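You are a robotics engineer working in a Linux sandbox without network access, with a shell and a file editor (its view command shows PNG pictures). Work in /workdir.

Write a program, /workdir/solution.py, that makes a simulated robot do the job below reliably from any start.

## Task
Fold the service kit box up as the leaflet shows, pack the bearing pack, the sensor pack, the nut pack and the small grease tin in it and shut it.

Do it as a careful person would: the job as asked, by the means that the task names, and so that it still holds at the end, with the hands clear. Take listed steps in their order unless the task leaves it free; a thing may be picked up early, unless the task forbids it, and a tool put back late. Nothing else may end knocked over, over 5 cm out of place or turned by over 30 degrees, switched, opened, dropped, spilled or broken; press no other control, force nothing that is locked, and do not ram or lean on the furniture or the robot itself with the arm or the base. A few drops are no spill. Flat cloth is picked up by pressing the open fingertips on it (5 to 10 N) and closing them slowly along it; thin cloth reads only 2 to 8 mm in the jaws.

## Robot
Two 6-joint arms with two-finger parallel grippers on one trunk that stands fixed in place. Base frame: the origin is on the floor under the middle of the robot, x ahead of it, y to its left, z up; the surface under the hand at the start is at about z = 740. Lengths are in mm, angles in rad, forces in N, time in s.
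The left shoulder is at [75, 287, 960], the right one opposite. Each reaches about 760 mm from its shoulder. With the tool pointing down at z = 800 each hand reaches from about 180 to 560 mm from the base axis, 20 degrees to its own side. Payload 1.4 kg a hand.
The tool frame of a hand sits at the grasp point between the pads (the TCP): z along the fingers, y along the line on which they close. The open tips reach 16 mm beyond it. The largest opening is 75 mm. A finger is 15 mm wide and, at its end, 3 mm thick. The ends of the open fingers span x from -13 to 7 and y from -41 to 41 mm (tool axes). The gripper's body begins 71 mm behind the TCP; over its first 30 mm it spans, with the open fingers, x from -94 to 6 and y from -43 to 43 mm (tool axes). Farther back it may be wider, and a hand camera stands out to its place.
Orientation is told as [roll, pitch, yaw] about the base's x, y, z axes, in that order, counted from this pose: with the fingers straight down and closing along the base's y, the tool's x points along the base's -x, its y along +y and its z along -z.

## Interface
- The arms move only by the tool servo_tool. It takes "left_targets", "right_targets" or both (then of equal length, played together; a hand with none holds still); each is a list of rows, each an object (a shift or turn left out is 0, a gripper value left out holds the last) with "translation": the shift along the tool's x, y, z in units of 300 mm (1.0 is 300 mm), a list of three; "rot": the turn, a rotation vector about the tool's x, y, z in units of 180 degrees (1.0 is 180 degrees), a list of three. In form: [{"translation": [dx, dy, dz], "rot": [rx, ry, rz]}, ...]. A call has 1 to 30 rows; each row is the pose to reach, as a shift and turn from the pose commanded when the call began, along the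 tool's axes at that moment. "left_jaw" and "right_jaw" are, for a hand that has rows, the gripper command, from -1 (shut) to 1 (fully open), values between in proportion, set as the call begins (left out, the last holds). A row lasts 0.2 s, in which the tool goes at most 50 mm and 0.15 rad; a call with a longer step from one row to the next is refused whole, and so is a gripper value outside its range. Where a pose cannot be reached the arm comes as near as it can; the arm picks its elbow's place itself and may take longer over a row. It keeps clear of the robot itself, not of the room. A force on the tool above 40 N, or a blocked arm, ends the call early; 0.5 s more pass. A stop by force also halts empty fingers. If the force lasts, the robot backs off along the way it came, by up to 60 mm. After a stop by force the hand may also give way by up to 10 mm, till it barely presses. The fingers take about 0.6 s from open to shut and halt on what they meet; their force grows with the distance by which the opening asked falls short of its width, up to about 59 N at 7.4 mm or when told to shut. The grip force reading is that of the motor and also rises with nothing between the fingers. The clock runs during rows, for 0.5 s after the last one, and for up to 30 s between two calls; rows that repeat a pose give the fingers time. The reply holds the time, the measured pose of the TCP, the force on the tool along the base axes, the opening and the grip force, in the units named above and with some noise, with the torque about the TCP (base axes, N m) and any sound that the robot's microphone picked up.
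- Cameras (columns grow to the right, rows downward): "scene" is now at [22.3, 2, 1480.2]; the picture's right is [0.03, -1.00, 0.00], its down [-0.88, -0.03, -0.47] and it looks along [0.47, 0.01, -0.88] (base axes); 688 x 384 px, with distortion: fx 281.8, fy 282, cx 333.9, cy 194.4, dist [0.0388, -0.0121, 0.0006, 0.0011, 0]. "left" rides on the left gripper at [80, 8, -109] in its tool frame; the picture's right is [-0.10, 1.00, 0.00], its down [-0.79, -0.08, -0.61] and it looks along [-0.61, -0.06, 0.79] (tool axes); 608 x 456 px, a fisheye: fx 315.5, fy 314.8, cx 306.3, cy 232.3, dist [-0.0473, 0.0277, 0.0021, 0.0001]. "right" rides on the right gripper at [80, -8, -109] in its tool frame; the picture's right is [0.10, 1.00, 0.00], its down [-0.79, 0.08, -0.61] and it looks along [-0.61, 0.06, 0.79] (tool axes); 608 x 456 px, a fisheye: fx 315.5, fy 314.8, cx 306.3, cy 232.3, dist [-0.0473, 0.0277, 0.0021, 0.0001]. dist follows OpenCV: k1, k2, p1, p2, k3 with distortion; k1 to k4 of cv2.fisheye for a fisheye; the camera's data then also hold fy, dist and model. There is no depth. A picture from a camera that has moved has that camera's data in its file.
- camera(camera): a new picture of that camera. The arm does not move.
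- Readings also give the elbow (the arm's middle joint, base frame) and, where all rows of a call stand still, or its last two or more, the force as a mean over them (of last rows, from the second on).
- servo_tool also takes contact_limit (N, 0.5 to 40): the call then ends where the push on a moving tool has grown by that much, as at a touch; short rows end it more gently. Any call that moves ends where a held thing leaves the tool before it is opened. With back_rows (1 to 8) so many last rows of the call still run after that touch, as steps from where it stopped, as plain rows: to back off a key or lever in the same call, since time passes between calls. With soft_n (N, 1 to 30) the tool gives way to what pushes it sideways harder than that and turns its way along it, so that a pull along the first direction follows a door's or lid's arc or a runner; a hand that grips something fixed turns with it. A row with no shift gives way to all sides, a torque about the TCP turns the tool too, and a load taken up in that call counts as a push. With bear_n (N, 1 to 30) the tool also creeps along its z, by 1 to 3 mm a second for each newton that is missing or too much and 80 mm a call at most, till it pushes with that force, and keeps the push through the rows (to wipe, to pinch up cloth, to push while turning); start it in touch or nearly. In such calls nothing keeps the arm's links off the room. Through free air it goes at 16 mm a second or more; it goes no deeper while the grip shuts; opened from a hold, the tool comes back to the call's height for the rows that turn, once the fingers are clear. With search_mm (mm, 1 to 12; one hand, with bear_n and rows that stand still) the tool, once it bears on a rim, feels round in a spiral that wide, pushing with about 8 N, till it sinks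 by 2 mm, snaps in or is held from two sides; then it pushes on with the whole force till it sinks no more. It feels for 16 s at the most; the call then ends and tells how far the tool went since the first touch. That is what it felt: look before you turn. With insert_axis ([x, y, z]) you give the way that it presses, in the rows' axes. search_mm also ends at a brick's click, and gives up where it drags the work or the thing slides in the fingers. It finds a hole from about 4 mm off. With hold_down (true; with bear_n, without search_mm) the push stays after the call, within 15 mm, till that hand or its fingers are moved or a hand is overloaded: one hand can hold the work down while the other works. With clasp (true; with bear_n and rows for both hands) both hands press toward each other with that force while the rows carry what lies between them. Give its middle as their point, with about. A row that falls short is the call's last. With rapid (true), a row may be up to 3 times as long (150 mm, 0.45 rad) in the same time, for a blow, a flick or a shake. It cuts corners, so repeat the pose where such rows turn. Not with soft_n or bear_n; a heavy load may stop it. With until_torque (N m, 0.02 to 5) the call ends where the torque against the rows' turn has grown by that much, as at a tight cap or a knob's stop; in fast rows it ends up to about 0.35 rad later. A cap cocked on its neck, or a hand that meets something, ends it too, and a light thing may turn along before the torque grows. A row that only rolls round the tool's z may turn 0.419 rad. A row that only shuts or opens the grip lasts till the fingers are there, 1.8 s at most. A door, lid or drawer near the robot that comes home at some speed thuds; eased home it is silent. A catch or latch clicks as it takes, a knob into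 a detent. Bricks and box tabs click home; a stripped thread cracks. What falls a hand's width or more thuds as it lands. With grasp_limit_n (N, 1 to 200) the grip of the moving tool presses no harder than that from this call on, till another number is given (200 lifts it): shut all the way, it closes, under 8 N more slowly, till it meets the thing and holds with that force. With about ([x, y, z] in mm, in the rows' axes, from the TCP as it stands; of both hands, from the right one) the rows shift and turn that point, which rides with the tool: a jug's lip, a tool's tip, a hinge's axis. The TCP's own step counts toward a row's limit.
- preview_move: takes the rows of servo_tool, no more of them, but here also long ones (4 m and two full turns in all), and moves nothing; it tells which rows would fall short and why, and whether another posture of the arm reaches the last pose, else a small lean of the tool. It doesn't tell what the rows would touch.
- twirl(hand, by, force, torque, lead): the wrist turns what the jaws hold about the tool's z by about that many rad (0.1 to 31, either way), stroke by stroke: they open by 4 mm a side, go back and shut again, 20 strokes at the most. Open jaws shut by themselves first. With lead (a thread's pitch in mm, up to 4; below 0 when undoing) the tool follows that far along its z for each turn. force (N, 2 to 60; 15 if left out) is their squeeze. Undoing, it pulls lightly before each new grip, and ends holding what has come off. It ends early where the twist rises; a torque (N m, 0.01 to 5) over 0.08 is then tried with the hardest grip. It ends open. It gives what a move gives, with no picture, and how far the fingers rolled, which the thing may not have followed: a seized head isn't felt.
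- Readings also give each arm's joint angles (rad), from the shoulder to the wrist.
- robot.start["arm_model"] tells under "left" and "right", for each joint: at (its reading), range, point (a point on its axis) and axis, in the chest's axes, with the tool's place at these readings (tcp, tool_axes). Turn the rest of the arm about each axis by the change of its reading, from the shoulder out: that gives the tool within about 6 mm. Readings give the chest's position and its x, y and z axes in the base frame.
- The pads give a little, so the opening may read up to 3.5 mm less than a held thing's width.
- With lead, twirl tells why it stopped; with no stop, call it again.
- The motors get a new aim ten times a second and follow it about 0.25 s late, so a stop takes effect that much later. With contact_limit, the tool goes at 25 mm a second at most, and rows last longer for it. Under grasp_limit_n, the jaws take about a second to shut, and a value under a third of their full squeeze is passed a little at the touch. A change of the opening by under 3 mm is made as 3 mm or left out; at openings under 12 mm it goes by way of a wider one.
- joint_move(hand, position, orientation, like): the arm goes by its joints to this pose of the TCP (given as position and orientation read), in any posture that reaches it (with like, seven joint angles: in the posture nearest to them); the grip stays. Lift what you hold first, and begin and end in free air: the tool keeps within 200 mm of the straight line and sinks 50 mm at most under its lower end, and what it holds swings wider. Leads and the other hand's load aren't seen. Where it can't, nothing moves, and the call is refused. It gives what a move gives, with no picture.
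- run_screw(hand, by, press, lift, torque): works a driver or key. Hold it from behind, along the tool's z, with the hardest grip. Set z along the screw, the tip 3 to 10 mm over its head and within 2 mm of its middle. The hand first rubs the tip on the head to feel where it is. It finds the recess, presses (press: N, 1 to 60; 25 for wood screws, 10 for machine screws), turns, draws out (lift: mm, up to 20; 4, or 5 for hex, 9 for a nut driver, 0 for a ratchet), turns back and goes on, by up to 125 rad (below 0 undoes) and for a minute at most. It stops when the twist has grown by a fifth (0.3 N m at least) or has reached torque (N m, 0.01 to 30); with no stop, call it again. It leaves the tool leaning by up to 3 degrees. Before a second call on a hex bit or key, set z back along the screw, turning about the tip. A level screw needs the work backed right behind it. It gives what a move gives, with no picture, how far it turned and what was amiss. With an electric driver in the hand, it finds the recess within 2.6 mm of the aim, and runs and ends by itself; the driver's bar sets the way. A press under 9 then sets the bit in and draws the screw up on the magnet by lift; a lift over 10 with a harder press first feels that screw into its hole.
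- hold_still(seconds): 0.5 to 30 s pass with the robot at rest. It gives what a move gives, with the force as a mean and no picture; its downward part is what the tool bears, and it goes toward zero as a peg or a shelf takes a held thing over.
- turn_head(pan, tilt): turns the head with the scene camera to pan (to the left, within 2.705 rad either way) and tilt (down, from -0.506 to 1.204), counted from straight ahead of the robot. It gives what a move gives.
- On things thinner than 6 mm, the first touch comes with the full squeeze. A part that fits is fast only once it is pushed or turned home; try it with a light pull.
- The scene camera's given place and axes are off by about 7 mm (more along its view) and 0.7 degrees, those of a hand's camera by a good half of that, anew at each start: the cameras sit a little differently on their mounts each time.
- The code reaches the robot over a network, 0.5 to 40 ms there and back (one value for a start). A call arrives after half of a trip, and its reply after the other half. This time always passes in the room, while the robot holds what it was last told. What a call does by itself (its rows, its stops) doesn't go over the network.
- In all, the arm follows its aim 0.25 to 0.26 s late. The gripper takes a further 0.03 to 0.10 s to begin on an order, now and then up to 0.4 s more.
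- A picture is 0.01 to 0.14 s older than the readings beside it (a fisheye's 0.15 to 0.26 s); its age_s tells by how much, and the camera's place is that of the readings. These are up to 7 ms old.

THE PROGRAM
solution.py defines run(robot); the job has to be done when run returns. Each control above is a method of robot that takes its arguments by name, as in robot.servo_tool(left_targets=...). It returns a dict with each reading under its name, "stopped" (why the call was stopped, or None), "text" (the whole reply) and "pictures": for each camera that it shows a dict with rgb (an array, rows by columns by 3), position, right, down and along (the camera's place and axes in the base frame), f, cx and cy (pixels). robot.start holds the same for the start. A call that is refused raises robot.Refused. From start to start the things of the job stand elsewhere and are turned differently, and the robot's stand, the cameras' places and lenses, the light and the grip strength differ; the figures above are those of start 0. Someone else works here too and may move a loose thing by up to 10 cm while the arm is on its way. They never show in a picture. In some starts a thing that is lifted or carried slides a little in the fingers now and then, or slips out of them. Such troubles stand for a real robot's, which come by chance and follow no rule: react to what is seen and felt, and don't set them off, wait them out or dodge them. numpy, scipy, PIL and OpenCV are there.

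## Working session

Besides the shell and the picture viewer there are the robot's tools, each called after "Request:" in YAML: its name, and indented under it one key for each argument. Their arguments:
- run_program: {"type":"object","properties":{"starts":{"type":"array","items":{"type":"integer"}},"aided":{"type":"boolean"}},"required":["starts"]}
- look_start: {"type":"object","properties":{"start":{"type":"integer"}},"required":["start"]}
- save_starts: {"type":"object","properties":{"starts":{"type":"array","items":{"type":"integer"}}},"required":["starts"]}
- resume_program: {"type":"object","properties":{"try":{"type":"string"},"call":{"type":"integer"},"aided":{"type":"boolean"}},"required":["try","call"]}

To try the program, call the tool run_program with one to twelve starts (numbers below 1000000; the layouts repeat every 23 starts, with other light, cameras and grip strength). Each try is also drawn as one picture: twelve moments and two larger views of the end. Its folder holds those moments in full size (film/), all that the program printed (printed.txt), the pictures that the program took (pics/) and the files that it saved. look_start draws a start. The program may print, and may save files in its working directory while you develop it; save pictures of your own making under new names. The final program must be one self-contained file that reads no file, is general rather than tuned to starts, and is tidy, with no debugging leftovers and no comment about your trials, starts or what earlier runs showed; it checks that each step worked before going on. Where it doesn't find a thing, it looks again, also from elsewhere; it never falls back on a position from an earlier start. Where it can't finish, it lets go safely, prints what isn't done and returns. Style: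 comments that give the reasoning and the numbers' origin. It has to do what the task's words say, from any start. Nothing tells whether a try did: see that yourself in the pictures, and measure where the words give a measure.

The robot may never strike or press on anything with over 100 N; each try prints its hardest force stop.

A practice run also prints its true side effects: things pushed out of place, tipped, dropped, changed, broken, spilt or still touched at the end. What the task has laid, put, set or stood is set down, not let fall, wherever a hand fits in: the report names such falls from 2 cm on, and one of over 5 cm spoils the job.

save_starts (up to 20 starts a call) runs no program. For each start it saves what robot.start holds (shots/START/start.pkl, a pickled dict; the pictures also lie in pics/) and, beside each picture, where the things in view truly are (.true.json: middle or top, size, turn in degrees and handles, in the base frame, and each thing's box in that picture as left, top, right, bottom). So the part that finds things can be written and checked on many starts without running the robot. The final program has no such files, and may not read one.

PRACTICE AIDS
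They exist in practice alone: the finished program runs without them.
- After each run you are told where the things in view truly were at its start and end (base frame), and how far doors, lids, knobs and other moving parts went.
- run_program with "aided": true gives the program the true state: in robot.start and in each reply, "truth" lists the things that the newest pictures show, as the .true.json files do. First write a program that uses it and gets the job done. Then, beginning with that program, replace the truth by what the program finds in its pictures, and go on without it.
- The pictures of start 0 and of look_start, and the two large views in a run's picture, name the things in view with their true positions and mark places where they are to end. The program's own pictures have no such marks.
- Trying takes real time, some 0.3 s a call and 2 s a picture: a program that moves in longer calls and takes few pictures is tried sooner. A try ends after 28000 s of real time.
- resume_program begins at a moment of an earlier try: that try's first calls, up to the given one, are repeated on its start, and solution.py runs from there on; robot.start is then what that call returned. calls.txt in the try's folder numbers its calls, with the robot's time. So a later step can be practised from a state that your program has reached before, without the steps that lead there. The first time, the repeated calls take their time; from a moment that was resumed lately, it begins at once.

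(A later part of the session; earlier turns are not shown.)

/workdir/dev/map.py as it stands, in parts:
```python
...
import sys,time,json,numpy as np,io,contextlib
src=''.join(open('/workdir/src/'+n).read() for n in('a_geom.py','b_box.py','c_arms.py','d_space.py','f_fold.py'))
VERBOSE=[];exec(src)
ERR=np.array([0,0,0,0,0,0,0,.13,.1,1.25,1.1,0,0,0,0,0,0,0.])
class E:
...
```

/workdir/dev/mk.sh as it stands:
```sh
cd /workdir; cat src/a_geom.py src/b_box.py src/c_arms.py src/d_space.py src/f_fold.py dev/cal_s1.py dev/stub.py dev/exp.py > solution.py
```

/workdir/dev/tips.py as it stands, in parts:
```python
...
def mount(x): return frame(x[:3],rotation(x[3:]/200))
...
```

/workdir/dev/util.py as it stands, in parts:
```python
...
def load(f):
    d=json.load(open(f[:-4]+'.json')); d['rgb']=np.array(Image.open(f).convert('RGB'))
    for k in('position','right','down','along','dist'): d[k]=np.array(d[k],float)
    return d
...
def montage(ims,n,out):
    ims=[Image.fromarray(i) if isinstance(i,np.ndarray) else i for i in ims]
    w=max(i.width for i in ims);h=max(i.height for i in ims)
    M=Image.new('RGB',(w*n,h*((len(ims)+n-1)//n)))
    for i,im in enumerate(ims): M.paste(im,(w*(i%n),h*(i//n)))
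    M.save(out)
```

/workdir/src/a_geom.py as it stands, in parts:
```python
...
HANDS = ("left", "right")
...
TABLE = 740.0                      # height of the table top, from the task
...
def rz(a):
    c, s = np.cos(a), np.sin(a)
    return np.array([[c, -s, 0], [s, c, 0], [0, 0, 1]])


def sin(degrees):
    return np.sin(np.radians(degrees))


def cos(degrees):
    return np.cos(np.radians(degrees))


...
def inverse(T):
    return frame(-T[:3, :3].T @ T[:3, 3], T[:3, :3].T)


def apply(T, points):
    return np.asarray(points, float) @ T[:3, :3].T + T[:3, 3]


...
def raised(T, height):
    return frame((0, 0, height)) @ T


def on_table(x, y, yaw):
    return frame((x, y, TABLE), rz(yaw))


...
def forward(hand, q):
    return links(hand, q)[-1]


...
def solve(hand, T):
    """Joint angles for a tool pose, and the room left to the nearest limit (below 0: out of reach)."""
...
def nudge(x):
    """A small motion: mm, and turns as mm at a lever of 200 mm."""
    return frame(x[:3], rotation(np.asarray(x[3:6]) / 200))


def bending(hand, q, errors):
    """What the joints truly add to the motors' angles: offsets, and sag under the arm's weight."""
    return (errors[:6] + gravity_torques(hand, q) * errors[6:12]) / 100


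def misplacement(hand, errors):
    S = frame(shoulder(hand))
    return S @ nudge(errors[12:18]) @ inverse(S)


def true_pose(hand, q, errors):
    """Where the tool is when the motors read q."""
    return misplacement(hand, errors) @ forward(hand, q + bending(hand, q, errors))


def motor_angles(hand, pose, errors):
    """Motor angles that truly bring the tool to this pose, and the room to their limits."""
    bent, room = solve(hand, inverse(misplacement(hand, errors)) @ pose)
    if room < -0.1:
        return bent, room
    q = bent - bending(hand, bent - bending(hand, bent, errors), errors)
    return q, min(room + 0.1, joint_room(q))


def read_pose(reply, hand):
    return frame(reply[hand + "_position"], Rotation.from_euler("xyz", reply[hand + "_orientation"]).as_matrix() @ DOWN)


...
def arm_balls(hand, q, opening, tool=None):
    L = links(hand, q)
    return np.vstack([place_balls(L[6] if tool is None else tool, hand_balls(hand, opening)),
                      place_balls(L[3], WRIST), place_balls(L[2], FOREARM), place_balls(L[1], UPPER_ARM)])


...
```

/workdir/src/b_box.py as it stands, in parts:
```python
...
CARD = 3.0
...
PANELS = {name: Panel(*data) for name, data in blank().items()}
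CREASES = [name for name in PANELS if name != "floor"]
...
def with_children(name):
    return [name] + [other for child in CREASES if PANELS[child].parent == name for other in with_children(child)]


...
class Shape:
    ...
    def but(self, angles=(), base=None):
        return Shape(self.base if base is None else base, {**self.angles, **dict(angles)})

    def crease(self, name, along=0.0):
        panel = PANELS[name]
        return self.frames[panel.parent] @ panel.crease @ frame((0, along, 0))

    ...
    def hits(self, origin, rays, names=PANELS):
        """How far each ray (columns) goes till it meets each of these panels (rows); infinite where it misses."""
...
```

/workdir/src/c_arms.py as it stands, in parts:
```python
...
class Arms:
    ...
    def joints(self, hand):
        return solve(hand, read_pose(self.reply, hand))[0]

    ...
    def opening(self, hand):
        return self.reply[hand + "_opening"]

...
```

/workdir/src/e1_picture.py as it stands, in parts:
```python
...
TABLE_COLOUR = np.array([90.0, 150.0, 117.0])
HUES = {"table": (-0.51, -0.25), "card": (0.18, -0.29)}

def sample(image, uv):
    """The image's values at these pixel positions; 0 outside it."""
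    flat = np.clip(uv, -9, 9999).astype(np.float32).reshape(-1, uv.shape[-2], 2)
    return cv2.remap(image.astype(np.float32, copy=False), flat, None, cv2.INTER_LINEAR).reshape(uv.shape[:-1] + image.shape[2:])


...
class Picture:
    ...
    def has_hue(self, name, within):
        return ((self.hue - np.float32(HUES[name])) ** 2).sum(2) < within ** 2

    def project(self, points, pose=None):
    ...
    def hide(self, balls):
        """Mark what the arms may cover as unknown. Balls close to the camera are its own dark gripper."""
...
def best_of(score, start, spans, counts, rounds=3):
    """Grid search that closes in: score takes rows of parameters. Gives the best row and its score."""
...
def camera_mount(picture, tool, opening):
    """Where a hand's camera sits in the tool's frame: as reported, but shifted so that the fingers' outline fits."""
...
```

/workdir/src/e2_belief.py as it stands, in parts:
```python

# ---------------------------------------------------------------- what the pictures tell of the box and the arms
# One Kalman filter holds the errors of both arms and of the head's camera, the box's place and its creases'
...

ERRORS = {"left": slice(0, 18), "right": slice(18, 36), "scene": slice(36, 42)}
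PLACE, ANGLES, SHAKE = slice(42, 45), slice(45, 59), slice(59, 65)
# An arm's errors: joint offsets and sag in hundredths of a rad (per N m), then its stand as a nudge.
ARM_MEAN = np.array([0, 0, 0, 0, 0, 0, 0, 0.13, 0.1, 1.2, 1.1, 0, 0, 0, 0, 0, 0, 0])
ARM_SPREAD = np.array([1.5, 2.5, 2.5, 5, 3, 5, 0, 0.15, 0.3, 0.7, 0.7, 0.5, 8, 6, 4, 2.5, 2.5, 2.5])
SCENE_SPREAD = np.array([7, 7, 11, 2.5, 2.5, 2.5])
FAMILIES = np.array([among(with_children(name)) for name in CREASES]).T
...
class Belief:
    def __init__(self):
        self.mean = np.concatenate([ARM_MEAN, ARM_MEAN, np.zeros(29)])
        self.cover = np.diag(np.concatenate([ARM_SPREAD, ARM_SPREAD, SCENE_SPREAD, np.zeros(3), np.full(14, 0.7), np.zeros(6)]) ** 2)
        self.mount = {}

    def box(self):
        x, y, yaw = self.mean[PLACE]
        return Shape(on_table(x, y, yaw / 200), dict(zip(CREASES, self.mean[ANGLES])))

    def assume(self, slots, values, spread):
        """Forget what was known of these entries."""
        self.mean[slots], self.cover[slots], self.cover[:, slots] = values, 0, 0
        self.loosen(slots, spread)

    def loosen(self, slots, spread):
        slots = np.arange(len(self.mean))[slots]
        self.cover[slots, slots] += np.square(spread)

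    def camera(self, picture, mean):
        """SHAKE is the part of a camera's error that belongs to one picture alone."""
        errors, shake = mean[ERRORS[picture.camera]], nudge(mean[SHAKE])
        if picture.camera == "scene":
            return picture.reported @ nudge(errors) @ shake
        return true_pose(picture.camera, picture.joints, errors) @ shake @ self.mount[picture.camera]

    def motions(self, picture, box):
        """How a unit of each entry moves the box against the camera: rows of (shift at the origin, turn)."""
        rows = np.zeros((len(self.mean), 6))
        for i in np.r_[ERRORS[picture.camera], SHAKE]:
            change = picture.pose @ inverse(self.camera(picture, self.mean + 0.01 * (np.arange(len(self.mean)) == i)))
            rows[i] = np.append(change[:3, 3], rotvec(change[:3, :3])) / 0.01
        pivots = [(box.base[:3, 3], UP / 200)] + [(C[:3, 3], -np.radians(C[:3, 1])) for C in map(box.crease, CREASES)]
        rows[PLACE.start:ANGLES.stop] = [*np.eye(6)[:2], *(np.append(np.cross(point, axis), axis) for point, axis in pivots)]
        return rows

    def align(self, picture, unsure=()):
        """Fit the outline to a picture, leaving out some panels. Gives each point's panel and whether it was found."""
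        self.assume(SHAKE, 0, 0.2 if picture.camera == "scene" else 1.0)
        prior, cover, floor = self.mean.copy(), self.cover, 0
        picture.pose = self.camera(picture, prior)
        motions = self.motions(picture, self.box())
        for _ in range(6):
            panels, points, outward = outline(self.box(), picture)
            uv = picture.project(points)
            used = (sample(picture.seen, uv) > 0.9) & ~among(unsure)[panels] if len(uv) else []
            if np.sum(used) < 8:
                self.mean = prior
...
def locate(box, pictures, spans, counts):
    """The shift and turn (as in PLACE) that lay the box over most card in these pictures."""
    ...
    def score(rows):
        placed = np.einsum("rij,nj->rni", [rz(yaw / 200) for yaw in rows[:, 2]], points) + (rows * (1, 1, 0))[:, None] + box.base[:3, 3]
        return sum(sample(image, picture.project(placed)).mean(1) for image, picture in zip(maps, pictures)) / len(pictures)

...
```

View /workdir/pics/m.png

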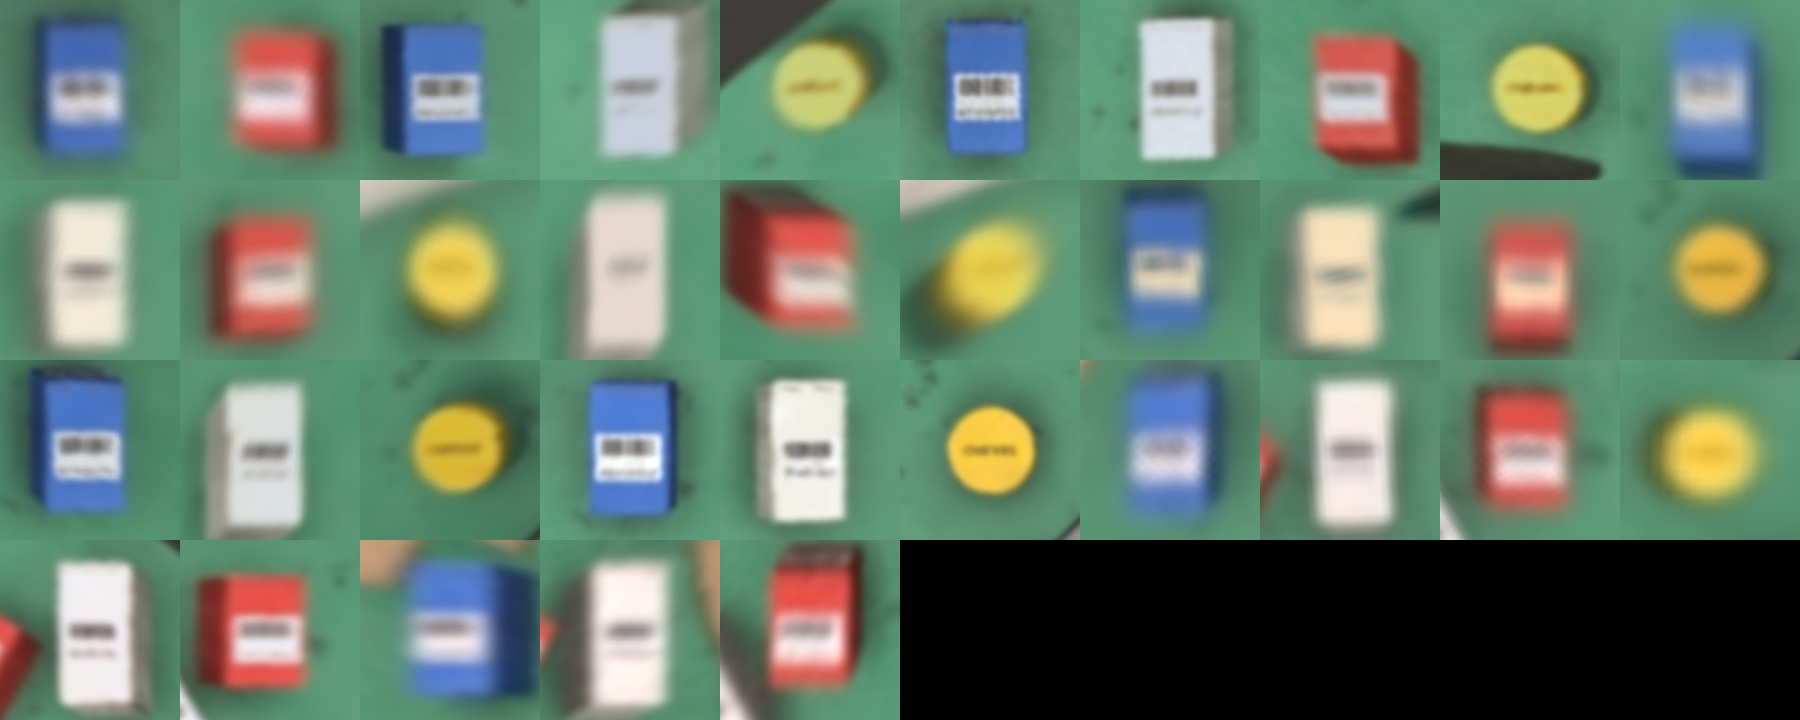

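```bash
cd /workdir; python3 - <<'E'
s=open('src/a_geom.py').read()
s=s.replace('''    return misplacement(hand, errors) @ forward(hand, q + bending(hand, q, errors))''','''    return misplacement(hand, errors) @ forward(hand, q + bending(hand, q, errors)) @ nudge(errors[18:24])''')
s=s.replace('''solve(hand, inverse(misplacement(hand, errors)) @ pose)''','''solve(hand, inverse(misplacement(hand, errors)) @ pose @ inverse(nudge(errors[18:24])))''')
open('src/a_geom.py','w').write(s)
s=open('dev/map.py').read()
s=s.replace("1.1,0,0,0,0,0,0,0.])","1.1,0,0,0,0,0,0,0.,0,0,0,0,0,0])").replace("('a_geom.py','b_box.py','c_arms.py','d_space.py','f_fold.py')","('a_geom.py','b_box.py','c_arms.py','d_space.py','f_fold.py')")
open('dev/map.py','w').write(s)
s=open('src/e2_belief.py').read()
s=s.replace('''ERRORS = {"left": slice(0, 18), "right": slice(18, 36), "scene": slice(36, 42)}
PLACE, ANGLES, SHAKE = slice(42, 45), slice(45, 59), slice(59, 65)
# An arm's errors: joint offsets and sag in hundredths of a rad (per N m), then its stand as a nudge.
ARM_MEAN = np.array([0, 0, 0, 0, 0, 0, 0, 0.13, 0.1, 1.2, 1.1, 0, 0, 0, 0, 0, 0, 0])
ARM_SPREAD = np.array([1.5, 2.5, 2.5, 5, 3, 5, 0, 0.15, 0.3, 0.7, 0.7, 0.5, 8, 6, 4, 2.5, 2.5, 2.5])
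''','''ERRORS = {"left": slice(0, 24), "right": slice(24, 48), "scene": slice(48, 54)}
PLACE, ANGLES = slice(54, 57), slice(57, 71)
# An arm's errors: joint offsets and sag in hundredths of a rad (per N m), then nudges of its stand and of its tool.
ARM_MEAN = np.concatenate([np.zeros(6), (0, 0.1, 0.1, 1.2, 1.2, 0), np.zeros(12)])
ARM_SPREAD = np.array([1.5, 2.5, 2.5, 5, 3, 5, 0, 0.15, 0.3, 0.6, 0.6, 0.5, 9, 6, 4, 2.5, 2.5, 2.5, 1, 1, 1, 1.5, 1.5, 1.5])
''')
s=s.replace('''np.zeros(29)])''','''np.zeros(23)])''').replace('''np.full(14, 0.7), np.zeros(6)])''','''np.full(14, 0.7)])''')
s=s.replace('''        """SHAKE is the part of a camera's error that belongs to one picture alone."""
        errors, shake = mean[ERRORS[picture.camera]], nudge(mean[SHAKE])
        if picture.camera == "scene":
            return picture.reported @ nudge(errors) @ shake
        return true_pose(picture.camera, picture.joints, errors) @ shake @ self.mount[picture.camera]''','''        errors = mean[ERRORS[picture.camera]]
        if picture.camera == "scene":
            return picture.reported @ nudge(errors)
        return true_pose(picture.camera, picture.joints, errors) @ self.mount[picture.camera]''')
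s=s.replace("np.r_[ERRORS[picture.camera], SHAKE]","np.r_[ERRORS[picture.camera]]")
s=s.replace('''        self.assume(SHAKE, 0, 0.2 if picture.camera == "scene" else 1.0)
''','')
s=s.replace('''    def assume(self''','''    def spreads(self):
        return dict(zip(CREASES, np.sqrt(self.cover.diagonal()[ANGLES])))

    def copy(self):
        twin = Belief()
        twin.mean, twin.cover, twin.mount = self.mean.copy(), self.cover.copy(), self.mount
        return twin

    def assume(self''',1)
s+='''

def misfit(box, name, angles, picture):
    """For each of these angles of a crease, the area (cm2) of the picture that the box's panels leave unexplained."""
    family, eye = with_children(name), picture.pose[:3, 3]
    shapes = [box.but({name: angle}) for angle in angles]
    corners = picture.project(np.vstack([shape.corners(other) for shape in shapes[::3] + shapes[-1:] for other in family]))
    low, high = (np.clip(v, 0, np.array(picture.card.shape[::-1]) - 1).astype(int) for v in (corners.min(0) - 8, corners.max(0) + 8))
    step = int(np.sqrt(np.prod(high - low) / 4000)) + 1
    v, u = (a.ravel() for a in np.mgrid[low[1]:high[1]:step, low[0]:high[0]:step])
    v, u = (a[picture.seen[v, u] > 0] for a in (v, u))
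    if len(u) < 30:
        return np.zeros(len(angles))
    rays, card, shade = picture.rays(np.column_stack([u, v])), picture.card[v, u], np.log(picture.light[v, u])
    rest = box.hits(eye, rays, [other for other in PANELS if other not in family])
    rest_label, rest = np.where(np.isinf(rest).all(0), -1, rest.argmin(0)), rest.min(0)
    costs = []
    for shape in shapes:
        own = shape.hits(eye, rays, family)
        labels = np.where(own.min(0) < rest, len(PANELS) + own.argmin(0), rest_label)
        cost = np.sum((labels >= 0) != card)
        # Each flat panel has a shade of its own, which tells card from card.
        for label in np.unique(labels[card & (labels >= 0)]):
            shades = shade[card & (labels == label)]
            cost += 0.7 * np.minimum(abs(shades - np.median(shades)) / 0.2, 1).sum()
        costs.append(cost)
    return np.array(costs) * (step * np.linalg.norm(box.crease(name)[:3, 3] - eye) / picture.data["f"] / 10) ** 2
'''
open('src/e2_belief.py','w').write(s)
s=open('src/e1_picture.py').read()
s=s.replace('''HUES = {"table": (-0.51, -0.25), "card": (0.18, -0.29)}''','''HUES = {"table": (-0.51, -0.25), "card": (0.18, -0.29), "bearing pack": (-0.43, 0.48), "sensor pack": (0.01, -0.02),
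        "nut pack": (0.85, -0.11), "small grease tin": (0.15, -1.0)}''')
open('src/e1_picture.py','w').write(s)
E
cat > src/e3_things.py <<'E'


# ---------------------------------------------------------------- the other things

# Width and length, measured in pictures; then the colour channel that stands out, and how far the hue may be off.
ITEMS = {"bearing pack": (40, 66, 2, 0.3), "sensor pack": (36, 70, 2, 0.17), "nut pack": (40, 56, 0, 0.4),
         "small grease tin": (43, 43, 0, 0.45)}
ITEM_HEIGHT = 18.0
LEAFLET_HEIGHT = 290.0

# A map of all that the arms can reach, in cells of 4 mm.
CELL, MAP_CORNER = 4.0, np.array([100.0, -700.0])
MAP = np.stack(np.mgrid[:225, :400], -1) * CELL + MAP_CORNER


def from_above(picture, image, height=0.0):
    return sample(image, picture.project(np.dstack([MAP, np.full(MAP.shape[:2], TABLE + height)])))


def on_map(image, points):
    cells = ((np.asarray(points)[..., :2] - MAP_CORNER) / CELL).clip(0, np.array(MAP.shape[:2]) - 1.01)
    return sample(image, cells[..., ::-1])


def footprint(box):
    cells = np.zeros(MAP.shape[:2], np.uint8)
    for name in PANELS:
        cv2.fillConvexPoly(cells, np.round((box.corners(name)[:, :2] - MAP_CORNER)[:, ::-1] / CELL).astype(np.int32), 1)
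    return cells


def distance_to(cells):
    return cv2.distanceTransform(1 - cells.astype(np.uint8), cv2.DIST_L2, 5).clip(0, 250) * CELL


def patches(cells):
    """The connected parts of a mask, the largest first."""
    count, labels = cv2.connectedComponents(cells.astype(np.uint8))
    return [labels == i for i in np.argsort(-np.bincount(labels.ravel())) if i][:20]


class Item:
    def __init__(self, name):
        self.name, self.pose, self.packed = name, None, False
        self.width, self.length, self.channel, self.tolerance = ITEMS[name]
        self.round = self.width == self.length

    def rim(self, grown):
        """Points round the top's outline, grown by so many mm."""
        half = np.array([self.width, self.length]) / 2
        if self.round:
            xy = np.array([(cos(a), sin(a)) for a in range(0, 360, 15)]) * (half + grown)
        else:
            xy = np.array([p for s in (1, -1) for t in np.linspace(-0.8, 0.8, 6)
                           for p in ((s * (half[0] + grown), t * half[1]), (t * half[0], s * (half[1] + grown)))])
        return np.column_stack([xy, np.full(len(xy), ITEM_HEIGHT)])

    def gaps(self, balls):
        p = apply(inverse(self.pose), balls[:, :3])
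        beside = (np.linalg.norm(p[:, :2], axis=1) - self.width / 2 if self.round else
                  np.linalg.norm(np.maximum(abs(p[:, :2]) - (self.width / 2, self.length / 2), 0), axis=1))
        return np.hypot(np.maximum(beside, 0), np.maximum(p[:, 2] - ITEM_HEIGHT, 0)) - balls[:, 3]

    def find(self, picture, allowed, height=0.0):
        """Where this item lies in a picture, in the allowed cells of the map and at this height; None if it is not seen well."""
        own = (picture.has_hue(self.name, self.tolerance) & (picture.light > (170 if "sensor" in self.name else 110) - 10 * height)).astype(np.float32)
        above = from_above(picture, own, height + ITEM_HEIGHT)
        blobs = (cv2.GaussianBlur(above, (0, 0), 3) - cv2.GaussianBlur(above, (0, 0), 9)) * allowed
        inside = self.rim(-6)
        # The label covers the middle of a pack.
        inside = inside if self.round else inside[abs(inside[:, 1]) > 16]
        channel = picture.rgb[..., self.channel].copy()

        def mean_at(image, points, rows):
            placed = np.einsum("rij,nj->rni", [rz(yaw) for yaw in rows[:, 2]], points) + (rows * (1, 1, 0) + (0, 0, TABLE + height))[:, None]
            return sample(image, picture.project(placed)).mean(1)

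        def cover(rows):
            return mean_at(own, inside, rows) - mean_at(own, self.rim(6), rows) / 2 - mean_at(own, self.rim(20), rows)

        def contrast(rows):
            return cover(rows) + (mean_at(channel, self.rim(-2), rows) - mean_at(channel, self.rim(2), rows)) / 50

        found = []
        for _ in range(4):
            peak = MAP[np.unravel_index(blobs.argmax(), blobs.shape)]
            if blobs.max() > 0.1:
                found.append(best_of(cover, (*peak, 0), (24, 24, 1.44), (9, 9, 12), 2))
            blobs[np.linalg.norm(MAP - peak, axis=2) < 40] = 0
        place, score = max(found, key=lambda entry: entry[1], default=(None, 0))
        if score < 0.55:
            return None
        place = best_of(contrast, place, (8, 8, 0.3), (9, 9, 9))[0]
        if mean_at(picture.seen, self.rim(0), place[None])[0] < 0.7:
            return None
        return raised(on_table(*place), height)
E
cat > src/e4_eyes.py <<'E'


# ---------------------------------------------------------------- looking

class Eyes:
    """What is known of the scene, kept up to date from pictures."""

    def __init__(self, robot):
        self.robot, self.belief = robot, Belief()
        self.arms = Arms(robot, self.errors)
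        self.items = {name: Item(name) for name in ITEMS}
        self.to_leaflet = self.from_edge = np.full(MAP.shape[:2], 1000.0)
        self.doubts, self.lost, self.pictures = {}, False, []
        self.table_colours, self.joints = {}, {}
        for camera, data in robot.start["pictures"].items():
            picture = Picture(camera, data, TABLE_COLOUR)
            self.table_colours[camera] = picture.table
            if camera in HANDS:
                self.belief.mount[camera] = camera_mount(picture, read_pose(robot.start, camera), self.arms.opening(camera))
                self.joints[camera] = self.arms.joints(camera)
        self.box = self.belief.box()

    def errors(self, hand):
        return self.belief.mean[ERRORS[hand]]

    def other_gaps(self, balls, but=None):
        gaps = np.hypot(on_map(self.to_leaflet, balls), np.maximum(balls[:, 2] - TABLE - LEAFLET_HEIGHT, 0)) - balls[:, 3] - 8
        low = balls[:, 2] - balls[:, 3] < TABLE + ITEM_HEIGHT + 25
        for item in self.items.values() if low.any() else ():
            if item.pose is not None and item.name != but:
                gaps[low] = np.minimum(gaps[low], item.gaps(balls[low]))
        return gaps

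    def picture(self, camera):
        picture = Picture(camera, self.robot.camera(camera=camera)["pictures"][camera], self.table_colours[camera])
        self.table_colours[camera] = picture.table
        slots = ERRORS[camera]
        if camera in HANDS:
            # What the arm's model misses changes with the posture: the tool's nudge may wander as the arm moves.
            picture.joints = self.arms.joints(camera)
            self.belief.loosen(slice(slots.stop - 6, slots.stop), 0.3 + min(np.linalg.norm(picture.joints - self.joints[camera]), 1) * 0.7)
            self.joints[camera] = picture.joints
        else:
            self.belief.loosen(slots, 0.1)
        picture.pose = self.belief.camera(picture, self.belief.mean)
        for hand in HANDS:
            picture.hide(arm_balls(hand, self.arms.joints(hand), self.arms.opening(hand), self.arms.pose(hand)))
        return picture

    def survey(self):
        """Find the flat blank, the table and the leaflet from above; False if the blank is not seen."""
        picture = self.picture("scene")
        blank = patches(from_above(picture, picture.card, CARD) > 0.5)
        if not blank:
            return False
        # The blank's area has its middle 51 mm from the floor's.
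        middle = MAP[blank[0]].mean(0)
        tries = []
        for yaw in np.radians(np.arange(0, 360, 30)):
            place = np.append(middle - rz(yaw)[:2, 1] * 51, 200 * yaw)
            shift, score = locate(self.box.but(base=on_table(*place[:2], yaw)), [picture], (30, 30, 52), (7, 7, 7))
            tries.append((score, place + shift))
        self.belief.assume(PLACE, max(tries, key=lambda entry: entry[0])[1], (12, 12, 10))
        found = self.belief.align(picture)[1]
        self.box = self.belief.box()
        green = from_above(picture, picture.has_hue("table", 0.25) & (picture.light > 70)) > 0.5
        top = np.zeros(MAP.shape[:2], np.uint8)
        parts = [part for part in patches(green) if part.sum() > 500]
        if len(found) < 50 or found.mean() < 0.7 or not parts:
            return False
        cv2.fillConvexPoly(top, cv2.convexHull(np.argwhere(np.any(parts, 0))[:, ::-1].astype(np.int32)), 1)
        self.from_edge = distance_to(1 - top) - distance_to(top)
        # Whatever else is large on the table is taken to stand upright on all the table that it hides.
        other = (top > 0) & ~green & (distance_to(footprint(self.box)) > 12) & (from_above(picture, picture.seen) > 0.5)
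        other = cv2.morphologyEx(other.astype(np.uint8), cv2.MORPH_OPEN, cv2.getStructuringElement(cv2.MORPH_ELLIPSE, (21, 21)))
        self.to_leaflet = distance_to(other) - 10
        self.find_items(picture)
        return True

    def find_items(self, picture, names=ITEMS):
        """Note where the picture shows these loose items; gives the names of those seen."""
        seen = []
        for name in names:
            pose = self.items[name].find(picture, (self.from_edge > -10) & (self.to_leaflet > 0))
            if pose is not None:
                self.items[name].pose = pose
                seen.append(name)
        return seen

    def expect(self, angles=(), base=None, spread=25):
        """The box has been touched: it may have shifted, and these creases are now at about these angles."""
        self.pictures = []
        self.belief.loosen(ANGLES, 2)
        if base is not None:
            self.belief.assume(PLACE, (*base[:2, 3], 200 * np.arctan2(base[1, 0], base[0, 0])), 7)
        self.belief.loosen(PLACE, (3, 3, 5))
        for name, angle in dict(angles).items():
            self.belief.assume([ANGLES.start + CREASES.index(name)], angle, 4)
            self.doubts[name] = angle, spread
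        self.box = self.belief.box()

    def agrees(self, picture, belief):
        """Adopt the belief, fitted to the picture, if the outline is mostly there; None if too little of it is in view."""
        belief = belief.copy()
        panels, found = belief.align(picture, [name for doubt in self.doubts for name in with_children(doubt)])
        self.last = panels, found  # DEV
        if len(found) >= 15 and found.mean() > 0.7:
            self.belief, self.box = belief, belief.box()
            return True
        picture.pose = self.belief.camera(picture, self.belief.mean)
        return None if len(found) < 15 else False

    def glance(self, camera):
        """Take a picture as the camera stands, and learn from it."""
        picture = self.picture(camera)
        self.belief.loosen(PLACE, 0.5)
        before = self.belief.copy()
        verdict = self.agrees(picture, before)
        if verdict is False:
            moved = before.copy()
            moved.assume(PLACE, moved.mean[PLACE] + locate(self.box, [picture], (112, 112, 120), (17, 17, 9))[0], (5, 5, 8))
            if self.agrees(picture, moved):
                verdict, before, self.pictures = True, moved, []
        self.lost = self.lost if verdict is None else not verdict
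        if verdict is not False and self.doubts:
            self.pictures.append(picture)
            for name in [name for name in CREASES if name in self.doubts]:
                self.read_angle(name, before)
            if verdict:
                self.agrees(picture, before)
        return picture

    def read_angle(self, name, also):
        guess, spread = self.doubts[name]
        angles = np.arange(max(guess - 4 * spread, -4), min(guess + 4 * spread, 176), 3.0)
        cost = sum(misfit(self.box, name, angles, picture) for picture in self.pictures) / 0.4 + np.log1p(((angles - guess) / spread) ** 2)
        odds = np.exp(cost.min() - cost)
        best = angles[cost.argmin()]
        near = abs(angles - best) < 7
        for belief in (self.belief, also):
            belief.assume([ANGLES.start + CREASES.index(name)], odds[near] @ angles[near] / odds[near].sum(), 3)
        self.box = self.belief.box()
        self.curve = angles, cost  # DEV
        if odds[near].sum() > 0.97 * odds.sum():
            del self.doubts[name]
E
cat > dev/v4.py <<'E'
from util import *
import time,sys
exec(''.join(open('/workdir/src/'+n).read() for n in('a_geom.py','b_box.py','c_arms.py','e1_picture.py','e2_belief.py','e3_things.py','e4_eyes.py')))
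tp=json.load(open('../truth_pose.json'))
class R:
    def __init__(s,n): s.start=pickle.load(open(f'../shots/{n}/start.pkl','rb'))
    def camera(s,camera): return s.start
ims=[]
for s in range(26):
    r=R(s);t=time.time();e=Eyes(r);ok=e.survey();x,y,a=tp[s%23];o=f'{s:2d} {ok} {(e.belief.mean[PLACE]-(x,y,a%(2*np.pi)*200)).round()}'
    T={}
    for c in('scene','left','right'):
        tt=json.load(open(f'../shots/{s}/pics/000_{c}.true.json'));T.update({o['name']:o for o in (tt['things'] if isinstance(tt,dict) else tt)})
    for c in('scene','left','right'):
        if c!='scene': p=e.glance(c)
        seen=e.find_items(p) if c!='scene' else [n for n in ITEMS if e.items[n].pose is not None];o+=' |'
        for n in ITEMS:
            if n not in seen: o+='    -     ';continue
            P=e.items[n].pose;o+=f" {np.linalg.norm(P[:2,3]-T[n]['centre'][:2]):4.0f},{0 if 'tin' in n else (np.degrees(np.arctan2(P[1,0],P[0,0]))-T[n]['yaw']+90)%180-90:3.0f} " if n in T else ' ?'
    print(o,f'{time.time()-t:.1f}s')
    p=e.picture('scene');im=np.clip(from_above(p,p.rgb),0,255).astype(np.uint8);im[abs(e.from_edge)<5]=255,255,0;im[abs(e.to_leaflet)<3]=255,0,0;ims.append(im[::-1,::-1])
montage(ims[:24],4,'../pics/m.png')
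E
cd dev; export OMP_NUM_THREADS=1 OPENBLAS_NUM_THREADS=1; python3 v4.py
```

```text
 0 True [ 5. -4. -1.] |    2, -1     -         3,  2     -      |    5, -1     4, -1     5,-78     3,  0  |    5, -1     5, -2     9, -0     6,  0  2.9s
 1 True [    9.     9. -1256.] |   15, -0    14,  1    14,  3    14,  0  |    8, -0   401,-67    10,  1    10,  0  |    3, -1     -         3,  0     3,  0  3.1s
 2 True [ 7. -4. -2.] |    -         -         4, -5     -      |    -         6, -2     6, -0     7,  0  |    7, -1   644,-48     6, -2     7,  0  3.0s
 3 True [-14. -17.  -0.] |   23,  1    22, -2    22, -4    22,  0  |    -        17,  1     -         -      |    -        12,  1    17,  1    17,  0  2.1s
 4 False [-27. 113. 618.] |    -         -         -         -      |   26,  1    32,  1    49,  1    16,  0  |   35, -2    25, -2     -        39,  0  2.2s
 5 True [   11.    24. -1255.] |    -        28,  1    31,  5    30,  0  |   19, -2    18, -0     -        19,  0  |   12, -1    11,  1    10,  1    12,  0  2.6s
 6 True [ 5. -2. -1.] |    3, -0     -         3, -1     4,  0  |    2, -1     3,  0     -         1,  0  |    4,  0     3, -0     -         4,  0  2.3s
 7 True [-9.  9.  0.] |   12,  2   387, 83    15, -0    14,  0  |    6,  1     6,  1     -         -      |    3,  2     -         3, -1     4,  0  2.4s
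 8 False [-28. 118. 615.] |    -         -         -         -      |   87, -3    52, -5    57, -3    39,  0  |    -        17,  0     7, -2     -      2.8s
 9 False [-15. 125. 617.] |    -         -         -         -      |   43, -1    40,  2     -        77,  0  |   11,  0    15,  1    23, -1     -      1.8s
10 False [  5.  45. -45.] |    -         -         -         -      |    -        16, -1    12, -2    12,  0  |   13, -0   278,-62    11, -1    11,  0  2.0s
11 False [-19. 129. 633.] |    -         -         -         -      |    8,  1     -         8,  3     6,  0  |    4,  0     7, -1     -         5,  0  1.8s
12 False [287. 389. 339.] |    -         -         -         -      |   30, -3    47, -5     -        43,  0  |   13, -2    22, -1     -        15,  0  3.0s
13 True [-4. 17.  1.] |   24,  1    21,  1    22, -1    19,  0  |    -        11, -0     -        12,  0  |    -         -         -         6,  0  2.4s
14 True [ 8. -2. -0.] |    -         5,  0     4,  5     5,  0  |    5,  1     -         -         5,  0  |    -         3,  0     4,  1     3,  0  1.7s
15 False [ -64.  113. -187.] |    -         -         -         -      |    -         -         6, -2    12,  0  |    7, -3     5, -2     2, -2     2,  0  3.4s
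16 True [    7.    -4. -1256.] |    7,  1     7,  0     7,  2     7,  0  |    -         3, -1     4,  1     -      |    4, -0     5, -1     4, -0     -      2.8s
17 True [ 1. -3. -0.] |    5, -2     3,  0     5, -1     -      |    -         3, -0     3, -1     -      |    1, -1     2, -1     3,  1     1,  0  2.3s
18 True [-1. 10.  2.] |   13,  1    11,  0    10, -3    12,  0  |    8,  1     7, -0     7,  0     8,  0  |    2,  0     1, -0     1, -0     -      3.6s
19 False [  7. 131. 616.] |    -         -         -         -      |   26,  4     -         -        41,  0  |   10,  0    13,  1    10,  2     9,  0  3.0s
20 True [-43.  86. 619.] |   34,  1    38,  0    28,  1    35,  0  |   33,  3     -        15,  4    27,  0  |   12, -3    27, -3     -        21,  0  2.6s
21 False [-61. 114. 629.] |    -         -         -         -      |   20,  1    14, -0     -        30,  0  |   17, -2    22, -3    32, -3    16,  0  2.8s
22 False [ -91.   91. 1057.] |    -         -         -         -      |    -        45, -7    31, -7    43,  0  |   31,  3    35,  6    27,  5    18,  0  1.9s
23 True [10. -3. -0.] |    8, -1     -         5,  1     7,  0  |    8, -1     8, -0     -         9,  0  |    8, -1     7, -1     -         7,  0  3.3s
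24 True [   12.    -9. -1259.] |   10, -1    13, -2     8, -2     9,  0  |    8, -2   355, 66     4,  0     5,  0  |    -         6, -0     2, -1     2,  0  3.4s
25 True [ -5. -11.   2.] |    -         -        11,  2    11,  0  |    -        10, -0     7,  0     7,  0  |    3, -0   199,-81     5, -0     5,  0  3.5s
```

View /workdir/pics/m.png

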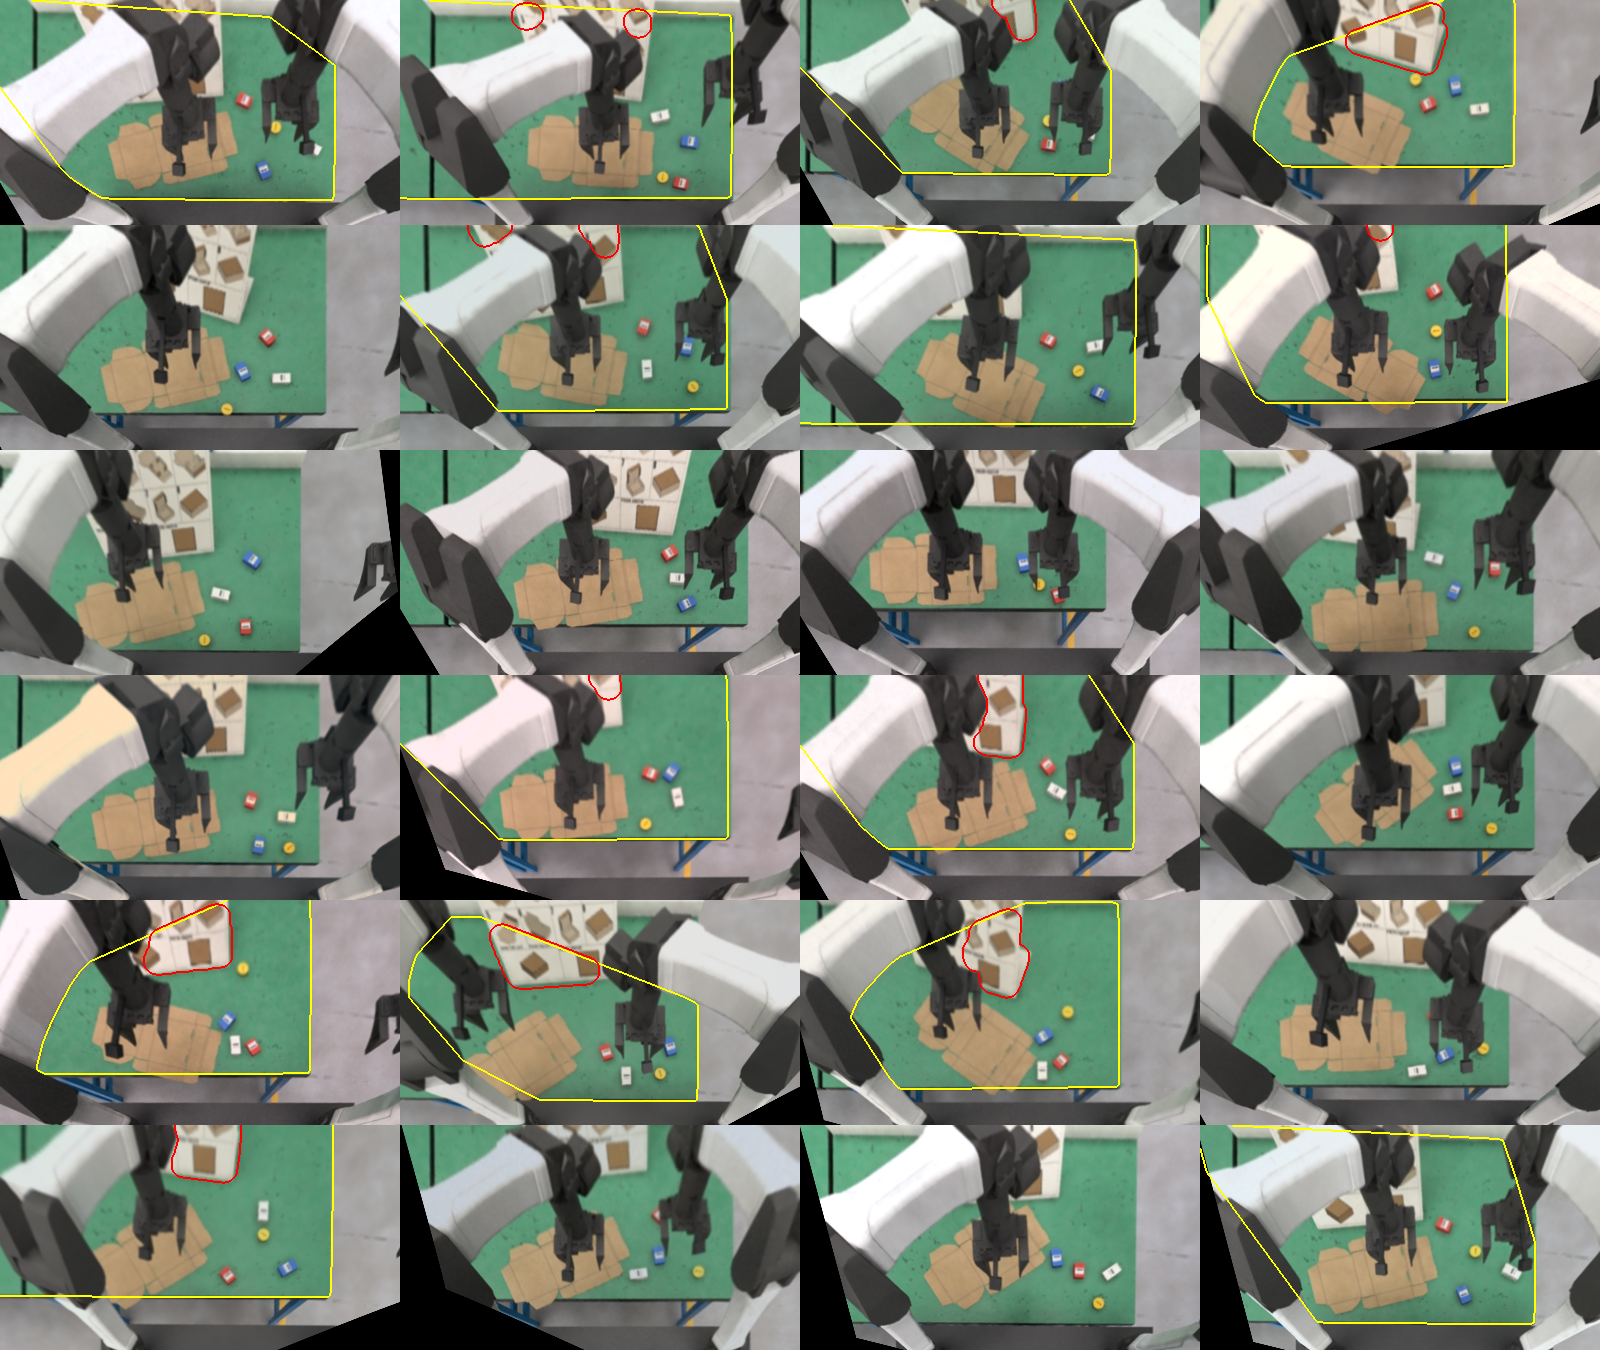

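```bash
cd /workdir/dev; tail -n +24 map460.txt; cat map410.txt; pgrep -af map.py
```

```text
(460, 180, -40)      l16      l6  l38/44  r28/44  l32/39      ~~  l32/26      ~~      l9  r39/42      ~~      l2      --      ~~      ~~      --      ~~      ~~      -- 164s
(460, 240, -40)      l19     l25  l38/42  r24/44  l32/40      ~~  l32/26      ~~     l10      ~~      ~~      l6      --      ~~      ~~      --      ~~      ~~      -- 186s
(460, -60, 40)       l25     l17  r38/44  l32/44  r32/33 l-18/44  r32/42      ~~     r11  r32/42      ~~      --     l40  r-3/24  l33/33      l2  l19/37      ~~      -- 106s
(460, 0, 40)         l27     l28  r38/44  l32/44  r32/32  l-7/44  r32/42      ~~    r-10  r32/42      ~~      --     l40  r-3/21  l33/33      --  l29/37  l15/40      -- 76s
(460, 60, 40)        l33     l29  r38/44  l32/44  r28/38   l4/42  r31/42      ~~    r-34  r32/42      ~~      --     l40  r-3/24  l33/33      --  l36/37  l26/44      -- 84s
```

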